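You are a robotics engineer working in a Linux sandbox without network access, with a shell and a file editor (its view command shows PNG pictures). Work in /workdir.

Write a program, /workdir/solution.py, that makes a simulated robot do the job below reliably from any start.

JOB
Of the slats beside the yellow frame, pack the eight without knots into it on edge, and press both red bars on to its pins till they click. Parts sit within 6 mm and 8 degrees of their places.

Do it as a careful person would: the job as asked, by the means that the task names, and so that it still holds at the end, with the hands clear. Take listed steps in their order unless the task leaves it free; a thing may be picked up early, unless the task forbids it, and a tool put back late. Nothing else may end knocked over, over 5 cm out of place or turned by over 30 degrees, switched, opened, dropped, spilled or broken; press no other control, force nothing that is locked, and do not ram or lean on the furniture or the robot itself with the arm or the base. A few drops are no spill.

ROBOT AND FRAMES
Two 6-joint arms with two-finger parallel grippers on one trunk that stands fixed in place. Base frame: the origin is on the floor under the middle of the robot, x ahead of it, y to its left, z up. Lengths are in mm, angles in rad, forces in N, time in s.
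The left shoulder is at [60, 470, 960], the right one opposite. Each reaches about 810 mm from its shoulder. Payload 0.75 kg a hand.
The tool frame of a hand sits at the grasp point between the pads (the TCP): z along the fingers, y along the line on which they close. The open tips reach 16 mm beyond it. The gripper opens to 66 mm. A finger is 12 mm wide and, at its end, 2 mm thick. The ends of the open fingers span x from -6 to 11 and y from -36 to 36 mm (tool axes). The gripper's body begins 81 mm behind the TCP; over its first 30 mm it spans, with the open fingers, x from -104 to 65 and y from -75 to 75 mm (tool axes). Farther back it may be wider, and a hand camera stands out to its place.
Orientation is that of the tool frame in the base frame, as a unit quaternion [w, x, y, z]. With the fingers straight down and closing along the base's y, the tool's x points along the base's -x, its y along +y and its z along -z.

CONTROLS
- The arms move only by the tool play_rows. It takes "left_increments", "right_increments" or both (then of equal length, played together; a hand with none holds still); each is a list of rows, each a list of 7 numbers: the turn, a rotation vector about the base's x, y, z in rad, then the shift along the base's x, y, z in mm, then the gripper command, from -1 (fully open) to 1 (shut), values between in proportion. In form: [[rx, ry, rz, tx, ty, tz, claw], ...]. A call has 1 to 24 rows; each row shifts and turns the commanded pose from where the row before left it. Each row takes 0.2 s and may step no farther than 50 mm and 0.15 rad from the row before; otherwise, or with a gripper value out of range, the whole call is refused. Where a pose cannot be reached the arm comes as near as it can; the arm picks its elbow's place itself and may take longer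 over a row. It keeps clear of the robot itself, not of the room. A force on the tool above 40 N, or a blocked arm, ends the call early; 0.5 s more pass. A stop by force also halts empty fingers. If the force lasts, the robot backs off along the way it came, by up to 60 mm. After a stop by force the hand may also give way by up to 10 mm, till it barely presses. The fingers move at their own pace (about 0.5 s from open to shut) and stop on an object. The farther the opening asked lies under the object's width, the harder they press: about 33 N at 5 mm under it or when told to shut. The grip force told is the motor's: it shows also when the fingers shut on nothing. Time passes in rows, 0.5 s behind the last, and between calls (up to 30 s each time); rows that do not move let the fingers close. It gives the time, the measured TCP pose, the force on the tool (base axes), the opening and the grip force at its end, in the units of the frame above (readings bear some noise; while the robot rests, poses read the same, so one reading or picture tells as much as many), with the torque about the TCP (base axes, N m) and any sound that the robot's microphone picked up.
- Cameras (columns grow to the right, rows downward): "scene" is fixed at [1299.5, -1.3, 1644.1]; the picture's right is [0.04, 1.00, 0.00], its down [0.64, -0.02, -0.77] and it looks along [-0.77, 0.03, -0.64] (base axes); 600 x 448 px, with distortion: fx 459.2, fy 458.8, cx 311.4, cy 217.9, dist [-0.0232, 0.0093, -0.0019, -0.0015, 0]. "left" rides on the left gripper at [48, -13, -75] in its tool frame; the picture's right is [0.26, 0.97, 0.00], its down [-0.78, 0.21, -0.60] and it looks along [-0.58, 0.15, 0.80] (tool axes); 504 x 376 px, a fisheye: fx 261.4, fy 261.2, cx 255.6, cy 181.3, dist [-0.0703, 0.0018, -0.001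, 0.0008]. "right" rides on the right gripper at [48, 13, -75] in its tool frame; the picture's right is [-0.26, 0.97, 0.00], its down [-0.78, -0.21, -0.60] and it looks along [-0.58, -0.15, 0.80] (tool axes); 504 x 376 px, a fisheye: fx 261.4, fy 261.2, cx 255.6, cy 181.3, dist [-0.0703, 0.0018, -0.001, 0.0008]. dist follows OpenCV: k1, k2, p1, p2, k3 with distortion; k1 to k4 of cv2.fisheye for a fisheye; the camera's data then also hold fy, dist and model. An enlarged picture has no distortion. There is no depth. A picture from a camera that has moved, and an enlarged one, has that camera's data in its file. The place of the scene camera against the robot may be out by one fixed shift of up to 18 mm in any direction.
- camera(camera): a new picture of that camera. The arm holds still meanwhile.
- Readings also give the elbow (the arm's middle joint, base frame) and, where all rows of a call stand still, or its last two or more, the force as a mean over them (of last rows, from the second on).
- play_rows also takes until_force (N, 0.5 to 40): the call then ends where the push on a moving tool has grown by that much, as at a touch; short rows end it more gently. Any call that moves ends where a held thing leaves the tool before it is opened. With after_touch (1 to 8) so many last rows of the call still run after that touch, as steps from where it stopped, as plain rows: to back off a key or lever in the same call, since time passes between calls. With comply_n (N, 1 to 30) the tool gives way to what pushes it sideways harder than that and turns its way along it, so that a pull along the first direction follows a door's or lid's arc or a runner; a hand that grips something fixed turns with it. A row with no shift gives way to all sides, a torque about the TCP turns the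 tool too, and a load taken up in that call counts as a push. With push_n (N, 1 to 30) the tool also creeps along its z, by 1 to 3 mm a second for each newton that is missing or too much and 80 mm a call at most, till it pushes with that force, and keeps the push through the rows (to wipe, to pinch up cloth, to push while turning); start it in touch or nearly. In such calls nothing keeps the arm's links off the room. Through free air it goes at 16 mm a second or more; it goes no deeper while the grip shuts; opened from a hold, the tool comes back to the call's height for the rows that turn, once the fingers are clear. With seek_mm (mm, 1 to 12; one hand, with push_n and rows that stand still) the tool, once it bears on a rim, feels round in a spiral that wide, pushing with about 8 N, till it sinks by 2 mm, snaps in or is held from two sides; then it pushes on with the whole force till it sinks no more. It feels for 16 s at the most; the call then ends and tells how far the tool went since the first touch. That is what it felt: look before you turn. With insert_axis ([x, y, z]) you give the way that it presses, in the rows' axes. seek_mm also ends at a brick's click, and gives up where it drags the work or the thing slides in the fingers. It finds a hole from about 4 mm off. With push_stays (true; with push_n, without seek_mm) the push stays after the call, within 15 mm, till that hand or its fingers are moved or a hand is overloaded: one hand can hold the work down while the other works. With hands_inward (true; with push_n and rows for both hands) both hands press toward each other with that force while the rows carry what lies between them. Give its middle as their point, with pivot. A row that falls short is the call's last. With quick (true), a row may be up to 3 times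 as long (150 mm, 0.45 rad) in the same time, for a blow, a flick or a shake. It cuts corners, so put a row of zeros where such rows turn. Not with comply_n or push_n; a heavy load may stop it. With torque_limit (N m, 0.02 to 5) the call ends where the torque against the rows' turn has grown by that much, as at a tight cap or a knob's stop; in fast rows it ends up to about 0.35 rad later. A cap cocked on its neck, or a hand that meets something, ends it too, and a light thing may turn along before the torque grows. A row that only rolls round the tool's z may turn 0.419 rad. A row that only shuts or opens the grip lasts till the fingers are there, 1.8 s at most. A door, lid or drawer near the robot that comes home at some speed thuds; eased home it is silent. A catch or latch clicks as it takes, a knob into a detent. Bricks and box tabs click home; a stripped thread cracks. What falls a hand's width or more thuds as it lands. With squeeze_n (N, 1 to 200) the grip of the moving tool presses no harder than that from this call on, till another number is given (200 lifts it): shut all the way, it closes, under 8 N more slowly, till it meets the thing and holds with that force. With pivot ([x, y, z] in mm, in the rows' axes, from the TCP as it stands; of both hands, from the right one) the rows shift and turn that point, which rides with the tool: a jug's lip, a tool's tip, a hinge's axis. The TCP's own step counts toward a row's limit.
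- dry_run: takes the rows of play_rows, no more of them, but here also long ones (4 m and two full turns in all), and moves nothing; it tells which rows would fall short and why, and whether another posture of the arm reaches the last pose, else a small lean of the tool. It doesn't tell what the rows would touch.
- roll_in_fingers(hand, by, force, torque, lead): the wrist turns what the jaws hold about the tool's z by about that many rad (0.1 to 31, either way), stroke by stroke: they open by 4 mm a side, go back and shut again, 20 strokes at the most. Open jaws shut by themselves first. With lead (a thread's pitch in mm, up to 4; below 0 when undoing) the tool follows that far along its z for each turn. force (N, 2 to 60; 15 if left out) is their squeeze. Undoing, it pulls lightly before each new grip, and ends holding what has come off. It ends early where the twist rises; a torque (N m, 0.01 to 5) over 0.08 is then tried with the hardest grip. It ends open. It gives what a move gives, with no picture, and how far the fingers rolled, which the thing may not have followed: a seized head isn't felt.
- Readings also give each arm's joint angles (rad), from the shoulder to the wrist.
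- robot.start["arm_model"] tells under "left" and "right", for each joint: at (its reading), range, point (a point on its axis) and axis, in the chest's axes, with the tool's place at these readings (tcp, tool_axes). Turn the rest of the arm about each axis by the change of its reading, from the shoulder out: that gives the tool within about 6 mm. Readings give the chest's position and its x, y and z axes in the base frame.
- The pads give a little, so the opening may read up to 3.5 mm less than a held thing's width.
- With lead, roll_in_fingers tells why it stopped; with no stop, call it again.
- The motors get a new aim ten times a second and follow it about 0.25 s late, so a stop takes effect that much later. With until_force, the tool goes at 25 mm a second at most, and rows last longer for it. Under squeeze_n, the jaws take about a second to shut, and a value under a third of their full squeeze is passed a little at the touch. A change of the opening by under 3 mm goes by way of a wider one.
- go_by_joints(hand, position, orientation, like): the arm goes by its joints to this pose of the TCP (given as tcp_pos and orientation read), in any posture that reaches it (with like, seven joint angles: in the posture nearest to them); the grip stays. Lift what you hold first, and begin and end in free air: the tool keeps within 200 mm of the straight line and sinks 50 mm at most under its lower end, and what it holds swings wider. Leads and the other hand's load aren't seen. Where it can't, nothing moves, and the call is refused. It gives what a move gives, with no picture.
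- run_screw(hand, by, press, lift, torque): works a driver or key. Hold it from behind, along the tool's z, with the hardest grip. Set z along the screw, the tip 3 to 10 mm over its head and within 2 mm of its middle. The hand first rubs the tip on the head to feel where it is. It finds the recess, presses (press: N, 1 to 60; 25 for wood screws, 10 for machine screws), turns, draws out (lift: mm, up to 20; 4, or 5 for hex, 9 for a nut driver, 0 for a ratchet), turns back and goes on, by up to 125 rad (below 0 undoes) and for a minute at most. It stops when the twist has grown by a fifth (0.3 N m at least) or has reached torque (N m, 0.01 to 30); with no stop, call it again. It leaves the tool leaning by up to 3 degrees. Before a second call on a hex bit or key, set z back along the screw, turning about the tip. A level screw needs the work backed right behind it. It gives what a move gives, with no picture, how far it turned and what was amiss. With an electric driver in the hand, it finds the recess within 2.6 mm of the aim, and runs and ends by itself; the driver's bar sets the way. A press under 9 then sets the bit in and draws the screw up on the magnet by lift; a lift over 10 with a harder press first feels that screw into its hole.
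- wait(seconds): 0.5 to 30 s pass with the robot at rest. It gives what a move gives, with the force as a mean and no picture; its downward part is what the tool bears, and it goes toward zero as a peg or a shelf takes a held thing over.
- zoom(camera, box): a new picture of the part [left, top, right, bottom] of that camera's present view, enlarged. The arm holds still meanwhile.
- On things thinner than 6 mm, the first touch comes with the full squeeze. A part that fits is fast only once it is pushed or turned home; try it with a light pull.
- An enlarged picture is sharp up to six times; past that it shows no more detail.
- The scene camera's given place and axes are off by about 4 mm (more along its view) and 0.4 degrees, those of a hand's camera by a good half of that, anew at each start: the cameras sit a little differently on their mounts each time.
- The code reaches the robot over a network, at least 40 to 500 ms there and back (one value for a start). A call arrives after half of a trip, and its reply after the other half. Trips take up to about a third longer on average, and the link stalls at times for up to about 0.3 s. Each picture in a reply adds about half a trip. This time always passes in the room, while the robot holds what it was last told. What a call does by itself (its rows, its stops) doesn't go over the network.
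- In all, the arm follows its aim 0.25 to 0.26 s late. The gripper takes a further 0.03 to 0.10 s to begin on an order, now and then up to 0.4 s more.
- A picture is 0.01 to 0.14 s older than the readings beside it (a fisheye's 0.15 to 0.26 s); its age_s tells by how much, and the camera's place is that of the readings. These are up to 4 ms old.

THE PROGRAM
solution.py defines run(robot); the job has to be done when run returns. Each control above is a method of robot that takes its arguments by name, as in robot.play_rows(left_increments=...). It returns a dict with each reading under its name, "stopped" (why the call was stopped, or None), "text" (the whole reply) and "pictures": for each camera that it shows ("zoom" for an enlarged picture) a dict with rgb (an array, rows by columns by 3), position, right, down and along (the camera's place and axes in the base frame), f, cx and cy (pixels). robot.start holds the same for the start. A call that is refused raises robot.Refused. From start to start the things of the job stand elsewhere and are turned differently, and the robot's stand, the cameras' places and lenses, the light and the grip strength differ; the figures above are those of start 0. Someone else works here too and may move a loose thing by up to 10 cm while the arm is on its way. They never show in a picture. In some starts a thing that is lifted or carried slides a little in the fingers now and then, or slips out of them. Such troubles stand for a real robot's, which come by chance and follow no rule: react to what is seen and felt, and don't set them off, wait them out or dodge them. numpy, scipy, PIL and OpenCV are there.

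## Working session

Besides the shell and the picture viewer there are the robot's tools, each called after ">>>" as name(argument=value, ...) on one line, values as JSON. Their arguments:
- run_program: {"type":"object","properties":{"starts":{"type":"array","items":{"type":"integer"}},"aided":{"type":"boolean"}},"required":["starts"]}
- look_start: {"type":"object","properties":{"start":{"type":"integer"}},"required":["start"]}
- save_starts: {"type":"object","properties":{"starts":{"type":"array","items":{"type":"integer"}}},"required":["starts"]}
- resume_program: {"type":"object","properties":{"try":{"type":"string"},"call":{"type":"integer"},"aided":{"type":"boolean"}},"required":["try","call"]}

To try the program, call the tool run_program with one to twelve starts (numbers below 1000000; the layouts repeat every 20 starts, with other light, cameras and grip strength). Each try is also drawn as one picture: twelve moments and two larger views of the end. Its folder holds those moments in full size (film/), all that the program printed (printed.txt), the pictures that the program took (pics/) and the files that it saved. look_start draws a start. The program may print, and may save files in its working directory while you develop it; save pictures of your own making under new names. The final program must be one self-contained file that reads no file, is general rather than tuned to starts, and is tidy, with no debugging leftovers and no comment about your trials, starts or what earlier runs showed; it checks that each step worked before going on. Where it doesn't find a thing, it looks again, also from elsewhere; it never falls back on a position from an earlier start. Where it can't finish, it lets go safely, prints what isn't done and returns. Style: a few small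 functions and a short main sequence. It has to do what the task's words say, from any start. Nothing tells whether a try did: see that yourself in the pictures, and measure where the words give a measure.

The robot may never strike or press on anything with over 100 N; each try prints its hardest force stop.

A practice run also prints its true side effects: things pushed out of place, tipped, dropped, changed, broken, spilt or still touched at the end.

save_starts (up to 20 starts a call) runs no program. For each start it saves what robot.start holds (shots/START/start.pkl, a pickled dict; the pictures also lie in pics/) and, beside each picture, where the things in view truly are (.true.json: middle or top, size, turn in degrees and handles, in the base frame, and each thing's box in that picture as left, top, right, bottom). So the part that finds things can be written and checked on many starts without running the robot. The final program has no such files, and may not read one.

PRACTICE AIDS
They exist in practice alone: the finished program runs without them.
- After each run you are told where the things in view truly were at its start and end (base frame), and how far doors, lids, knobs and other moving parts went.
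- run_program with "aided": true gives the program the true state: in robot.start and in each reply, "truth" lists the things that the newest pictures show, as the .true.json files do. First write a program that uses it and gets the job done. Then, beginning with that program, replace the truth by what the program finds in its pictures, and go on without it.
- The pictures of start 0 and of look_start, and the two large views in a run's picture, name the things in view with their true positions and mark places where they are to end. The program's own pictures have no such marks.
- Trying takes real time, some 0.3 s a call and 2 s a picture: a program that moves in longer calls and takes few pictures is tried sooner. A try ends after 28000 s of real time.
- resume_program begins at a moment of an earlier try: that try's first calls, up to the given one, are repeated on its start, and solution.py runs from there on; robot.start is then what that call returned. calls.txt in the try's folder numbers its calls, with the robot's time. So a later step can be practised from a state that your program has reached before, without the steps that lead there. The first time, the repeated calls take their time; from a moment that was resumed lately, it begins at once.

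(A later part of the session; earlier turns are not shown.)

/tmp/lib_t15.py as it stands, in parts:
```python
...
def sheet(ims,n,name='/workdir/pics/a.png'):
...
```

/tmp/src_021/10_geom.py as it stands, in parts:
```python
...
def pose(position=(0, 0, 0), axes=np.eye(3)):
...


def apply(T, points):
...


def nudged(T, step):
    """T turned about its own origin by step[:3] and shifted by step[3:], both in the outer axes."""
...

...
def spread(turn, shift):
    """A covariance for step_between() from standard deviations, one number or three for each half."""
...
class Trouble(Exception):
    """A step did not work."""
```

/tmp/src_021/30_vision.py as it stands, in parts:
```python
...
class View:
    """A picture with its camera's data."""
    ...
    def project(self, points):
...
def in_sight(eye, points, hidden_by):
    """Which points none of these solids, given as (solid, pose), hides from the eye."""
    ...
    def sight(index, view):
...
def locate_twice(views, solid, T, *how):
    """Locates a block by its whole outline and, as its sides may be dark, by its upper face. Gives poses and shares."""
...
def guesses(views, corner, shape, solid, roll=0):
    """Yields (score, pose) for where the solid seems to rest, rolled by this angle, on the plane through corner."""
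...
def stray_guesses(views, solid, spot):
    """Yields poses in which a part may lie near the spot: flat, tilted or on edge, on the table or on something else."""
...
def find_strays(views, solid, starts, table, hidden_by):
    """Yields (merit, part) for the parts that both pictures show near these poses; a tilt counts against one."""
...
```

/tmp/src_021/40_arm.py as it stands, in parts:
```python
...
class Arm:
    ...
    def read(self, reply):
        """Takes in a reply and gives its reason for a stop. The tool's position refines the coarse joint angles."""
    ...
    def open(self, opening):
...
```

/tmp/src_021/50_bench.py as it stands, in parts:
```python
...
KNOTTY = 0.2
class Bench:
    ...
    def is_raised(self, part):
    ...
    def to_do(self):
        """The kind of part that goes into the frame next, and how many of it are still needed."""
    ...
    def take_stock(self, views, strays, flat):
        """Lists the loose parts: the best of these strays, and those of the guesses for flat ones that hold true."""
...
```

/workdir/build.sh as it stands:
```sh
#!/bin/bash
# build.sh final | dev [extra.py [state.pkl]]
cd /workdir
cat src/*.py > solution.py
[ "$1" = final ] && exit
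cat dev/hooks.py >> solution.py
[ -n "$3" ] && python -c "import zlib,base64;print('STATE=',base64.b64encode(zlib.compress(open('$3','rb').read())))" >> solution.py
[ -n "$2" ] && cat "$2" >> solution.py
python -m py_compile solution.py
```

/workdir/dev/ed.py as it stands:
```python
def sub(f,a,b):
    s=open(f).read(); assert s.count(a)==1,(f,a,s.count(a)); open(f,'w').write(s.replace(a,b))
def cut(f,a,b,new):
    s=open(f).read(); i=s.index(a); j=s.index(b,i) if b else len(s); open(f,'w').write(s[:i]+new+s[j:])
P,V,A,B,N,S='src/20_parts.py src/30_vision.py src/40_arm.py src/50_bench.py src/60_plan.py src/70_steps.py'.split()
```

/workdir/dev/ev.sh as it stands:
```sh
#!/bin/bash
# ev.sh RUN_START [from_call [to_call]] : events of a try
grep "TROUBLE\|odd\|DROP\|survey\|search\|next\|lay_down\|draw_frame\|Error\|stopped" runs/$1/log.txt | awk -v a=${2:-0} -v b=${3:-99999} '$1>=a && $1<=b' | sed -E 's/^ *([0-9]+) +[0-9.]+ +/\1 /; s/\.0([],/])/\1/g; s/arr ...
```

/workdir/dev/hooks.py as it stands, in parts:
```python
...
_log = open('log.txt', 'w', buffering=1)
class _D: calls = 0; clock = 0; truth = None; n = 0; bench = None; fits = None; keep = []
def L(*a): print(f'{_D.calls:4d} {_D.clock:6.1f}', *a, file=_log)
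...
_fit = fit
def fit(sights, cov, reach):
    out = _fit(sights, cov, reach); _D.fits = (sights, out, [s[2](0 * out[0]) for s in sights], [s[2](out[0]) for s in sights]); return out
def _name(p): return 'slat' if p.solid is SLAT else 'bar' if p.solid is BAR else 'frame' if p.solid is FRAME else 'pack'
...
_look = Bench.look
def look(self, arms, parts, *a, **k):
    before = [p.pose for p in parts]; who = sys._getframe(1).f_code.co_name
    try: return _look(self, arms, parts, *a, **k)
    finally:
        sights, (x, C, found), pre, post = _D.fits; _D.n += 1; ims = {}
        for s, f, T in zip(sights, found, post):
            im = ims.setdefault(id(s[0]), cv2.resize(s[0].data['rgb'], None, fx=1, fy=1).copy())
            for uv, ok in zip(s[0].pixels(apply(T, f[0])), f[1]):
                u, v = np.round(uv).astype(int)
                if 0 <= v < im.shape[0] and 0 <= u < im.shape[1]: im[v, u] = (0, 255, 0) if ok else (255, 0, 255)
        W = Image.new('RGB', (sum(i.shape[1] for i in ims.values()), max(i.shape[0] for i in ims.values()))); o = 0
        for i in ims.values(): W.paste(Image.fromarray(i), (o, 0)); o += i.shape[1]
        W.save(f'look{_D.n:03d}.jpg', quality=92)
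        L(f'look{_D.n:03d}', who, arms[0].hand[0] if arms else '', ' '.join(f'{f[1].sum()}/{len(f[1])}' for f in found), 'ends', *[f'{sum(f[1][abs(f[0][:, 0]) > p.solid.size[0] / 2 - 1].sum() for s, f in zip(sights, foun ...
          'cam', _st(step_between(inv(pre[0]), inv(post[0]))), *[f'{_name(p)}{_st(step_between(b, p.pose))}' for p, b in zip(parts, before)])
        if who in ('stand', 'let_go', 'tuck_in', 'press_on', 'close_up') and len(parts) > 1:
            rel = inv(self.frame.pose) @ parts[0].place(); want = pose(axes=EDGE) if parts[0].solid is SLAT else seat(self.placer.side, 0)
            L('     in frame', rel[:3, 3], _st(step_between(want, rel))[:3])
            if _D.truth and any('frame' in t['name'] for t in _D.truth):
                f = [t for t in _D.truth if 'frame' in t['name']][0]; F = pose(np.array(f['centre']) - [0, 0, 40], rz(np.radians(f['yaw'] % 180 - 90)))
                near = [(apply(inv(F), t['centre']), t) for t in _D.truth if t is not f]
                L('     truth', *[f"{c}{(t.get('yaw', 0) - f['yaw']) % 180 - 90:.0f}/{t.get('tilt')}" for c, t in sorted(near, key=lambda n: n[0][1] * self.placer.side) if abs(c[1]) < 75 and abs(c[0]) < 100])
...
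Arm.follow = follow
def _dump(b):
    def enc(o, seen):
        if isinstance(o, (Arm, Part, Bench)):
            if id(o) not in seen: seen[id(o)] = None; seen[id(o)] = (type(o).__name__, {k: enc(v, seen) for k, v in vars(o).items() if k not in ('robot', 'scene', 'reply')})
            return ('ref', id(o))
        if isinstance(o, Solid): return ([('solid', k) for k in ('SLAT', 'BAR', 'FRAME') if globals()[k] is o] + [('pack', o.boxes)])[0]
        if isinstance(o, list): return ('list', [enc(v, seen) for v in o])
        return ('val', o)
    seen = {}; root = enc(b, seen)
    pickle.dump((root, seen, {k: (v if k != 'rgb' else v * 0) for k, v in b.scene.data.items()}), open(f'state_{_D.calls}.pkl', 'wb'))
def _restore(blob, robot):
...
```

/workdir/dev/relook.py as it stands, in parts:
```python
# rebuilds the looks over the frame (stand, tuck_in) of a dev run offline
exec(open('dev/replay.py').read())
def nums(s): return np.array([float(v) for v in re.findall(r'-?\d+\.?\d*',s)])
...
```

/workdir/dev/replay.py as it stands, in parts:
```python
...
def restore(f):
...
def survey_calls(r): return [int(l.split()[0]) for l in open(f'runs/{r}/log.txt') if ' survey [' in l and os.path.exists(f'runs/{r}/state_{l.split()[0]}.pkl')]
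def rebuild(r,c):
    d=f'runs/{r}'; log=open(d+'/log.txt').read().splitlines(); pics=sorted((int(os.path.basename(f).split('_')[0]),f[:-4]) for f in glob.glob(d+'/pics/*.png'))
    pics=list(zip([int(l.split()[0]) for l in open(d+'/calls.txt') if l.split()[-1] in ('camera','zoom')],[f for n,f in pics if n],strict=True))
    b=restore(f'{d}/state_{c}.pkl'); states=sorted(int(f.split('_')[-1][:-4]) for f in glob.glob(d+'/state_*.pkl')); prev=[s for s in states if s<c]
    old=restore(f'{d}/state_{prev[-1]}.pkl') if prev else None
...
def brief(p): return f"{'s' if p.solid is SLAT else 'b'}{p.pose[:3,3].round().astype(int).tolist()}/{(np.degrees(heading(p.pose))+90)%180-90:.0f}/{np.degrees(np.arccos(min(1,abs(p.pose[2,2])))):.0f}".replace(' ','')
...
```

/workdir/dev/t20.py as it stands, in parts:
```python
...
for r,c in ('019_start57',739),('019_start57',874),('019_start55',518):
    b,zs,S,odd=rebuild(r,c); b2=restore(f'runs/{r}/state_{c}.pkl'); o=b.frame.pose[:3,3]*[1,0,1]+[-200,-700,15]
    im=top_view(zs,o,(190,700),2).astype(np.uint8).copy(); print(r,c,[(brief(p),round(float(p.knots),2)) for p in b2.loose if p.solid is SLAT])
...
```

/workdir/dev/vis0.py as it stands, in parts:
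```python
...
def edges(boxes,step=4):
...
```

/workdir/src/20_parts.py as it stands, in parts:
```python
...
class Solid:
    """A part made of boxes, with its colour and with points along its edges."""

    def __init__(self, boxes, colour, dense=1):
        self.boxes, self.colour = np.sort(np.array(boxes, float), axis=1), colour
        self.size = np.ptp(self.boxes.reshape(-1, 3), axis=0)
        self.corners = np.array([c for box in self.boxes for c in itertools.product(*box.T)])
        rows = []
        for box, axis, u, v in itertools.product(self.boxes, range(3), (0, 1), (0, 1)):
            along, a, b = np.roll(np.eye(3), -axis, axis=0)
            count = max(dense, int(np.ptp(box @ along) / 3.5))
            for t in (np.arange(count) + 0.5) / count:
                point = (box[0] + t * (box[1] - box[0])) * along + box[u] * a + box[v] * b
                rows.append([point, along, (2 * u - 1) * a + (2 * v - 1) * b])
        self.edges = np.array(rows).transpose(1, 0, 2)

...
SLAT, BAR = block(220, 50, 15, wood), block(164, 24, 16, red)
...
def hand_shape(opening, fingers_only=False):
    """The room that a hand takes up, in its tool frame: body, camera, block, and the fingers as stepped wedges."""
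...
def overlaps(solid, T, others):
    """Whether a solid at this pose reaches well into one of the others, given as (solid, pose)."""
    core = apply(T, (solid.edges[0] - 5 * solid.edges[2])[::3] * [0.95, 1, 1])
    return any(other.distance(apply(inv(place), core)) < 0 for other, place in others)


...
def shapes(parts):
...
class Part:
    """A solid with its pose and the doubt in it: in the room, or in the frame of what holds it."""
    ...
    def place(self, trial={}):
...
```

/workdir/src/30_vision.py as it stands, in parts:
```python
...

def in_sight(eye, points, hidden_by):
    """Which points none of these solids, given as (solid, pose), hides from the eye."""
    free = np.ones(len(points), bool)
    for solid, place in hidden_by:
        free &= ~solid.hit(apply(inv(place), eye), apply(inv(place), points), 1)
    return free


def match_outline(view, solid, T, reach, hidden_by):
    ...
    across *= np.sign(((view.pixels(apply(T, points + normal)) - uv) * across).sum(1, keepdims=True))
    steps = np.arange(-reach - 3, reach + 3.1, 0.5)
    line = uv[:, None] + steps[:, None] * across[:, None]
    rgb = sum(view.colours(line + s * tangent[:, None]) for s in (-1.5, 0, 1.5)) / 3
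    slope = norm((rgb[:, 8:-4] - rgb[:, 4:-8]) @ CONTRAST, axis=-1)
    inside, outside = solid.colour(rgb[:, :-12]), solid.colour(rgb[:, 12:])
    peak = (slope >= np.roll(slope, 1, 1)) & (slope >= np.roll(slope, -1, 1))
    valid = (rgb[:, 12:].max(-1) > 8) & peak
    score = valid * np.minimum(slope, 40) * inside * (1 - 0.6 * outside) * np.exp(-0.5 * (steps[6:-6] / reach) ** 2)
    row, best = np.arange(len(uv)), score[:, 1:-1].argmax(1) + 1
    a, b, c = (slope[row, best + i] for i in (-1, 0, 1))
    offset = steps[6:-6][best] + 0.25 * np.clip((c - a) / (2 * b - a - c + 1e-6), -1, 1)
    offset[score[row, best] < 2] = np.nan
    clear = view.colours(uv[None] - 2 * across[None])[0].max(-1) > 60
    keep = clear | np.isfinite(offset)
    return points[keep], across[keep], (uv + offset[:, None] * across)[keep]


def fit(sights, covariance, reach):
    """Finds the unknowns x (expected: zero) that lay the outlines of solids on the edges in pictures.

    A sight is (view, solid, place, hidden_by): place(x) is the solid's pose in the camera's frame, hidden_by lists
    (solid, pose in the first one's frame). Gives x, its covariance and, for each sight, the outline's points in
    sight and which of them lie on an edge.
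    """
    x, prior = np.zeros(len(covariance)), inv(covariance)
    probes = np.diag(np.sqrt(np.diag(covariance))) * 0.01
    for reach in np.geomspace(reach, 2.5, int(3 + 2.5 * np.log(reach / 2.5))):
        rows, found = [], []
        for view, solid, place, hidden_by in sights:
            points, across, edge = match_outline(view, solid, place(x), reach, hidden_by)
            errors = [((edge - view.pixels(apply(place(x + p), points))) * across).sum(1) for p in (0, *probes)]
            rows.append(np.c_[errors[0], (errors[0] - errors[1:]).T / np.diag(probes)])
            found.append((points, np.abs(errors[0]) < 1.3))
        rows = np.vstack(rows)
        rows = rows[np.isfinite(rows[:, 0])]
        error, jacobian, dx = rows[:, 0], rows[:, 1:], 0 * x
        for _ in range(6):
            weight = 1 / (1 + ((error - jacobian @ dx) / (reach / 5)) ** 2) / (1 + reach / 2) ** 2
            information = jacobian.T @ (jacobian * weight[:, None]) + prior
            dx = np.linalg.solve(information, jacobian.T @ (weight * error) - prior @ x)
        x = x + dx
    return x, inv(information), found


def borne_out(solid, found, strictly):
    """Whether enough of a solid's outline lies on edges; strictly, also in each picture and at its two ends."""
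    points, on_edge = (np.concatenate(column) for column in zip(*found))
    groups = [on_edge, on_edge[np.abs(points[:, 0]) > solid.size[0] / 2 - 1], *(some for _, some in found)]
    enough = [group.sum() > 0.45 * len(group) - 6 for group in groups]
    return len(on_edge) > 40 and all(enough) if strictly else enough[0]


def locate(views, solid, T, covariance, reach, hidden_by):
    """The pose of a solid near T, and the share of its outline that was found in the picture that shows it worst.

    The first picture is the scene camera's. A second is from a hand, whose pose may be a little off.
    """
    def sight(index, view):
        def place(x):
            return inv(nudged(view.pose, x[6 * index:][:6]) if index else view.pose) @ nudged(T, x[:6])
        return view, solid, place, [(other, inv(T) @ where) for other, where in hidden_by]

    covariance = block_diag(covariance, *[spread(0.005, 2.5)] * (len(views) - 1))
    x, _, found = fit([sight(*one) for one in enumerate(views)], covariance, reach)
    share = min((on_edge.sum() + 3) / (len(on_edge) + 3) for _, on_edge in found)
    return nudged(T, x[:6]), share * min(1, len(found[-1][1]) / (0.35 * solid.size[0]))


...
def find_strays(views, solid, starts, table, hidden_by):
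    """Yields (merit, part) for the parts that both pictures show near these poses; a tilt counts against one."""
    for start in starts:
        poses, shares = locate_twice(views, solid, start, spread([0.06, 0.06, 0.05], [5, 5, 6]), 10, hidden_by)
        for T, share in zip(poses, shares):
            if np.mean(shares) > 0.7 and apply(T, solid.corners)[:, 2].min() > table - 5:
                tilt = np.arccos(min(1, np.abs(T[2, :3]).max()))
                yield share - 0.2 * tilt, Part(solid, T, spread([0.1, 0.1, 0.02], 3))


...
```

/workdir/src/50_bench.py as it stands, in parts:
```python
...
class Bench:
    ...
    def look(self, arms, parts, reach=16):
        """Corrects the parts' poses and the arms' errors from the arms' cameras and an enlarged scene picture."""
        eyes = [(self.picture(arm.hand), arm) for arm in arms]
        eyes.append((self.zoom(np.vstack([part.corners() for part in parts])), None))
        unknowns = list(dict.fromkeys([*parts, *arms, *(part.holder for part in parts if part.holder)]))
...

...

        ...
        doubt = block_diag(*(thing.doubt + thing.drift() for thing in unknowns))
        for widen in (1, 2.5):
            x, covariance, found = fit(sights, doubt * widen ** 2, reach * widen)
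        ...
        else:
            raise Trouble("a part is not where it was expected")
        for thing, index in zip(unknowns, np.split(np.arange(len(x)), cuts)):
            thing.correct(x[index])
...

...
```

```bash
cd /workdir && python - <<'E'
exec(open('dev/ed.py').read())
sub(V,'''    score = valid * np.minimum(slope, 40) * inside * (1 - 0.6 * outside) * np.exp(-0.5 * (steps[6:-6] / reach) ** 2)
''','''    backed = ~in_sight(eye, points - 1.5 * normal, [one for one in hidden_by if one[0].colour is solid.colour], np.inf)
    strength = np.where(backed[:, None], np.minimum(slope, CAP) * (1 - PEN + PEN * outside), np.minimum(slope, 40) * (1 - 0.6 * outside))
    score = valid * strength * inside * np.exp(-0.5 * (steps[6:-6] / reach) ** 2)
''')
sub(V,'def in_sight(eye, points, hidden_by):','CAP, PEN = 8, 0.6\ndef in_sight(eye, points, hidden_by, until=1):')
sub(V,'apply(inv(place), points), 1)','apply(inv(place), points), until)')
E
python dev/t29.py 139,151,106,170,127
```

```text
106 -0 -0 0 -0 0 0 0 0
127 (-2 -0 1) 0 0 0 1 0 -0 1
139 -0 -0 -0 -0 (-2 -2 0) (-4 -3 0) (-6 -5 -0) (-2 -1 0) (-3 0 0) (-7 -2 -0) (-5 -5 -0)
151 0 0 0 0 (0 0 7) (0 0 6) (0 0 7) (-0 0 6)
170 -0 (-5 0 0) 0 0 0 (0 0 7) 0 0
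worst end share [0.32, 0.47, 0.54, 0.71, 0.91]
```

```bash
cd /workdir && python - <<'E'
exec(open('dev/ed.py').read())
sub(V,'def fit(sights, covariance, reach):','def fit(sights, expected, covariance, reach):')
sub(V,'Finds the unknowns x (expected: zero) that','Finds the unknowns x that')
sub(V,'x, prior = np.zeros(len(covariance)), inv(covariance)','x, prior = expected, inv(covariance)')
sub(V,'prior @ x)','prior @ (x - expected))')
sub(V,'fit([sight(*one) for one in enumerate(views)], covariance, reach)','fit([sight(*one) for one in enumerate(views)], np.zeros(len(covariance)), covariance, reach)')
sub(V,'''def borne_out(solid, found, strictly):
    """Whether enough of a solid's outline lies on edges; strictly, also in each picture and at its two ends."""
    points, on_edge = (np.concatenate(column) for column in zip(*found))
    groups = [on_edge, on_edge[np.abs(points[:, 0]) > solid.size[0] / 2 - 1], *(some for _, some in found)]
''','''def at_ends(solid, found):
    """Which points of the outline at a solid's two ends lie on edges."""
    return np.concatenate([on_edge[np.abs(points[:, 0]) > solid.size[0] / 2 - 1] for points, on_edge in found])


def borne_out(solid, found, strictly):
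    """Whether enough of a solid's outline lies on edges; strictly, also in each picture and at its ends."""
    on_edge = np.concatenate([some for _, some in found])
    groups = [on_edge, at_ends(solid, found), *(some for _, some in found)]
''')
cut(B,'        for widen in (1, 2.5):','        for thing, index in zip(unknowns','''        lengthwise, results = np.pad(parts[0].pose[:3, 0], (3, len(doubt) - 6)), []
        for widen, slide in (1, 0), (1, 7), (1, -7), (2.5, 0):
            x, covariance, found = fit(sights, slide * lengthwise, doubt * widen ** 2, reach * widen)
            if all(borne_out(part.solid, found[i * len(eyes):][:len(eyes)], i == 0) for i, part in enumerate(parts)):
                ends = at_ends(parts[0].solid, found[:len(eyes)])
                results.append(((ends.sum() + 3) / (len(ends) + 3) + 0.05 * (widen + slide == 1), x, covariance))
                if results[-1][0] > 0.87:
                    break
        if not results:
            raise Trouble("a part is not where it was expected")
        _, x, covariance = max(results, key=lambda result: result[0])
''')
sub('dev/hooks.py','''def fit(sights, cov, reach):
    out = _fit(sights, cov, reach); _D.fits = (sights, out, [s[2](0 * out[0]) for s in sights], [s[2](out[0]) for s in sights]); return out''','''def fit(sights, *a):
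    out = _fit(sights, *a); _D.fits = (sights, out, [s[2](0 * out[0]) for s in sights], [s[2](out[0]) for s in sights]); _D.all.append(_D.fits); return out''')
sub('dev/hooks.py','''    try: return _look(self, arms, parts, *a, **k)
    finally:
''','''    _D.all = []; _dump(self, f'pre{_D.n + 1:03d}', parts)
    try: return _look(self, arms, parts, *a, **k)
    finally:
        _D.fits = min(_D.all, key=lambda f: norm(nudged(before[0], f[1][0][:6]) - parts[0].pose)); who += '' if len(_D.all) == 1 else f' try{[f is _D.fits for f in _D.all].index(True)}/{len(_D.all)}'
''')
sub('dev/hooks.py',"if who in ('stand'","if who.split()[0] in ('stand'")
sub('dev/hooks.py',"keep = []","all = []")
sub('dev/hooks.py',"def _dump(b):","def _dump(b, name=None, parts=()):\n    b.looked = list(parts)")
sub('dev/hooks.py',"(v if k != 'rgb' else v * 0)","(v if k != 'rgb' else np.broadcast_to(v[:1, :1], v.shape) if not name else v[:2, :2])")
sub('dev/hooks.py',"open(f'state_{_D.calls}.pkl', 'wb')","open(f'{name}.pkl' if name else f'state_{_D.calls}.pkl', 'wb')")
E
python dev/t29.py 139,151,170,127
```

```text
127 (-2 -0 1) 0 0 0 1 0 -0 1
139 -0 -0 -0 -0 0 (-4 -3 0) (-6 -5 -0) -1 (-2 0 0) (-7 -7 -0) (-5 -5 -0)
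151 0 0 0 0 0 0 0 0
170 -0 0 0 0 0 0 0 0
worst end share [0.42, 0.56, 0.64, 0.75, 0.88]
```

```bash
cd /workdir && python - <<'E'
exec(open('dev/ed.py').read())
sub(B,'for widen, slide in (1, 0), (1, 7), (1, -7), (2.5, 0):','for widen, slide, bonus in (1, 0, 0.05), (1, 7, 0), (1, -7, 0), (2.5, 0, 0):')
sub(B,'+ 0.05 * (widen + slide == 1), x','+ bonus, x')
sub(V,'CAP, PEN = 8, 0.6\n','')
sub(V,'''    strength = np.where(backed[:, None], np.minimum(slope, CAP) * (1 - PEN + PEN * outside), np.minimum(slope, 40) * (1 - 0.6 * outside))
''','''    strength = np.minimum(slope, np.where(backed, 8, 40)[:, None]) * (1 - 0.6 * np.abs(outside - backed[:, None]))
''')
E
cat > dev/t31.py <<'E'
# replays whole surveys offline with the present code
exec(open('dev/replay.py').read())
def job(a):
    r,c=a; b,zs,S,odd=rebuild(r,c); old=restore(f'runs/{r}/state_{c}.pkl'); solid=b.to_do()[0]
    if hasattr(b,'gains'): zs=[View(v.data,b.gains['scene']) for v in zs]
    centre=b.frame.pose[:3,3]*[1,0,1]
    flat=[(s,T) for s in (SLAT,BAR) for _,T in guesses(zs,centre+[-300,-800,0],(280,800),s) if -120<T[0,3]-b.row<220]; strays=[]
    for y,views,hand in S[:1]:
        spot=np.array([b.row,y,b.table]); hid=[*shapes(b.built),(hand_shape(66,True),hand)]
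        strays+=find_strays(views,solid,[*stray_guesses(views,solid,spot),*([b.current.place()] if b.current else [])],b.table,hid)
    if not b.current: b.rejects=[]
    b.take_stock(zs,strays,flat); m={id(p):v for v,p in strays}
    cnt=lambda b:[int(sum(p.solid is o and (p.knots>KNOTTY)==k for p in b.loose)) for o,k in ((SLAT,0),(SLAT,1),(BAR,0))]
    raised=[brief(p)+'(%.2f)'%m.get(id(p),0) for p in b.loose if b.is_raised(p)]
    want=[8-len(b.packed),2,2-len(b.clipped)]
    return f"{r[:3]}/{r[9:]}/{c} {cnt(b)} {'' if cnt(b)==want else 'WANT '+str(want)} {' '.join(raised)} {''.join(odd).replace('.0','')}" if raised or odd or cnt(b)!=want else ''
items=[(r,c) for r in sorted(os.listdir('runs')) if any(r.startswith(a) for a in sys.argv[1:]) for c in survey_calls(r)]
cv2.setNumThreads(1)
def safe(a):
    try: return job(a)
    except Exception as e: return f'{a} {e!r}'[:100]
with mp.get_context('fork').Pool(2) as p: R=p.map(safe,items,1)
print(len(R),*[r for r in R if r],sep='\n')
E
time python dev/t31.py 025
```

```text
27
('025_start135', 476) ValueError('attempt to get argmin of an empty sequence')
('025_start139', 607) ValueError('attempt to get argmin of an empty sequence')
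('025_start139', 721) ValueError('attempt to get argmin of an empty sequence')
025/139/776 [2, 2, 2] WANT [1, 2, 2] s[475,200,853]/1/87(0.97) s[486,152,901]/1/87(0.71) 
025/139/894 [0, 2, 2] WANT [1, 2, 2]  
025/139/931 [2, 2, 2] WANT [1, 2, 2] s[486,200,853]/1/86(0.88) s[470,166,881]/1/5(0.78) 
025/139/976 [0, 2, 2] WANT [1, 2, 2]  
025/139/1023 [0, 2, 2] WANT [1, 2, 2]  
real	5m0.376s
user	9m29.316s
sys	0m3.235s
```

```bash
cd /workdir && cat > dev/t32.py <<'E'
exec(open('dev/replay.py').read())
ims=[]
for c in 894,931:
    b,zs,S,odd=rebuild('025_start139',c); y,views,hand=S[0]; hid=[*shapes(b.built),(hand_shape(66,True),hand)]
    spot=np.array([b.row,y,b.table]); out=[]
    for st in [*stray_guesses(views,SLAT,spot),b.current.place()]:
        P,s=locate_twice(views,SLAT,st,spread([0.06,0.06,0.05],[5,5,6]),10,hid)
        if P[0][2,3]>b.table+25 and np.mean(s)>0.55: out.append((np.mean(s),P,s))
    print(c,'current',brief(Part(SLAT,b.current.place(),0)))
    for m,P,s in sorted(out,key=lambda o:-o[0])[:5]: print('  ',[brief(Part(SLAT,T,0)) for T in P],np.round(s,2).tolist(),[overlaps(SLAT,T,shapes(b.built)) for T in P])
    u=views[0].project(b.frame.pose[:3,3]).astype(int); ims+=[views[0].data['rgb'][max(0,u[1]-190):u[1]+130,max(0,u[0]-200):u[0]+200],views[1].data['rgb'][:320,50:450]]
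sheet(ims,4,'/tmp/a.png')
E
python dev/t32.py
```

```text
894 current s[475,200,853]/1/87
   ['s[472,198,853]/1/88', 's[471,200,853]/1/86'] [0.84, 0.93] [True, True]
   ['s[472,197,854]/1/88', 's[471,199,853]/1/88'] [0.86, 0.91] [True, True]
   ['s[471,198,853]/1/88', 's[471,199,853]/1/87'] [0.82, 0.92] [True, True]
   ['s[482,181,851]/2/90', 's[488,181,850]/1/90'] [0.71, 0.93] [True, True]
   ['s[486,123,877]/0/2', 's[487,121,880]/2/7'] [0.66, 0.8] [True, True]
931 current s[484,200,853]/1/87
   ['s[471,198,853]/1/89', 's[471,199,853]/1/88'] [0.9, 0.95] [True, True]
   ['s[472,198,854]/1/89', 's[471,199,853]/1/89'] [0.89, 0.93] [True, True]
   ['s[482,182,851]/1/90', 's[488,182,850]/1/90'] [0.76, 0.89] [True, True]
   ['s[486,198,852]/1/88', 's[486,200,853]/1/86'] [0.66, 0.9] [False, False]
   ['s[471,166,881]/1/2', 's[470,166,881]/1/5'] [0.67, 0.8] [True, False]
```

View /tmp/a.png

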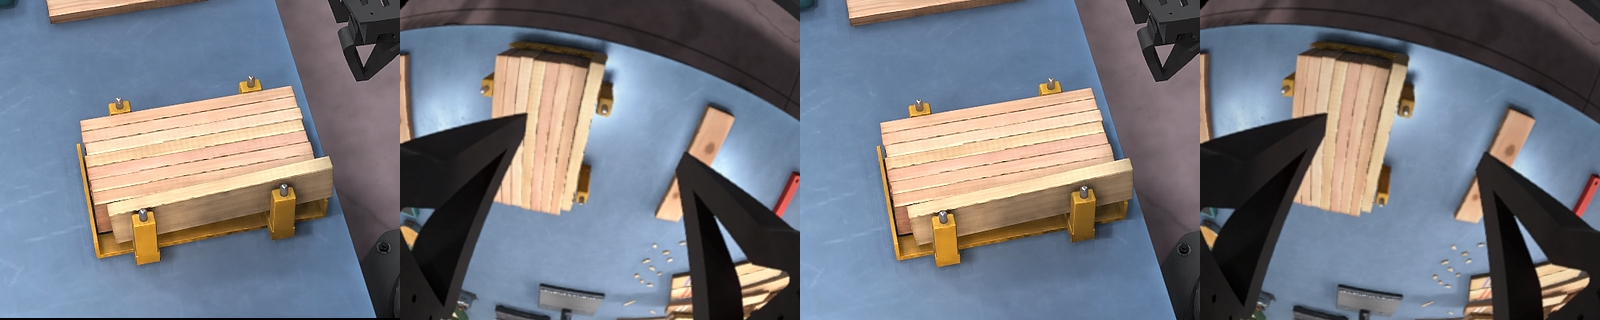

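```bash
cd /workdir && python - <<'E'
exec(open('dev/ed.py').read())
sub(P,'solid.edges[0] - 5 * solid.edges[2]','solid.edges[0] - 7 * solid.edges[2]')
sub(V,'if np.mean(shares) > 0.7 and','if np.mean(shares) > 0.7 + (T[2, 3] - table) / 1000 and')
sub(V,'''near these poses; a tilt counts against one."""''','''near these poses; tilt and height count against one."""''')
sub(P,'''    """A part made of boxes, with its colour and with points along its edges."""

    def __init__(self, boxes, colour, dense=1):''','''    """A part made of boxes, with its colour and with points along its edges, at least so many on each."""

    def __init__(self, boxes, colour, at_least=1):''')
sub(P,'max(dense, int','max(at_least, int')
E
./build.sh dev && rm -rf /tmp/src_026 && cp -r src /tmp/src_026
(python dev/t31.py 019 025_start139 > /tmp/t31.txt 2>&1 &) ; for s in 135 108 125 127 136; do echo == $s; dev/ev.sh 025_start$s | grep -A3 TROUBLE | cut -c1-120; done
```

```text
== 135
338 TROUBLE pick a part is not where it was expected
359 survey [4, 2, 2] [437.2 42.8 797.2] 2.1
359 next slat [417.5 434.4 804.4] -3 0 
441 next slat [ 419.7 -342.8 804.3] 0 0 
462 TROUBLE hand_over a part is not where it was expected ('r', ([ 529.7, -121. , 922.8]))
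476 survey [2, 2, 2] [437.2 42.8 797.2] 2.1
476 next slat [ 417.5 -338.9 899.1] -1 1 held
482 TROUBLE hand_over a part is not where it was expected ('r', ([ 530.9, -123.3, 924.1]))
489 == lay_down 5 right
s-303:25 513 survey [3, 2, 2] [437.2 42.8 797.2] 2.1
513 next slat [ 449.5 -301.8 804.2] 0 0 
--
674 TROUBLE hand_over a part slipped out of the right hand
695 survey [1, 2, 2] [437.1 42.8 797.2] 2.1
695 next slat [ 451.7 -430.8 804.4] -6 0 
753 next bar [439.1 619.1 805.2] 9 0 
== 108
== 125
617 TROUBLE pick a part is not where it was expected
638 survey [1, 2, 2] [470.9 179. 811.5] 3.8
638 next slat [ 495.4 -369. 819. ] 1 0 
696 next bar [452. 660.1 819.5] -19 0 
== 127
45 TROUBLE pick a part is not where it was expected
66 survey [8, 2, 2] [512.8 97.2 803.6] 0.1
66 next slat [469. 210.8 811.2] -3 0 
99 == draw_frame_near 0 [-40. 80.] 6
== 136
292 TROUBLE pick a part is not where it was expected
313 survey [5, 2, 2] [ 476.8 -125.1 803.5] -8.8
313 next slat [ 479.6 -353.9 810.9] 3 0 
393 next slat [527.3 178.3 811.1] -2 0 
```

```bash
cd /workdir; cat /tmp/t31.txt | tail -60; ls; wc -l src/*.py solution.py
```

```text
__pycache__
build.sh
dev
fitframe.py
mont.py
pics
runs
shots
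solution.py
src
start0
    59 src/10_geom.py
   124 src/20_parts.py
   258 src/30_vision.py
   217 src/40_arm.py
   200 src/50_bench.py
   144 src/60_plan.py
   306 src/70_steps.py
  1440 solution.py
  2748 total
```

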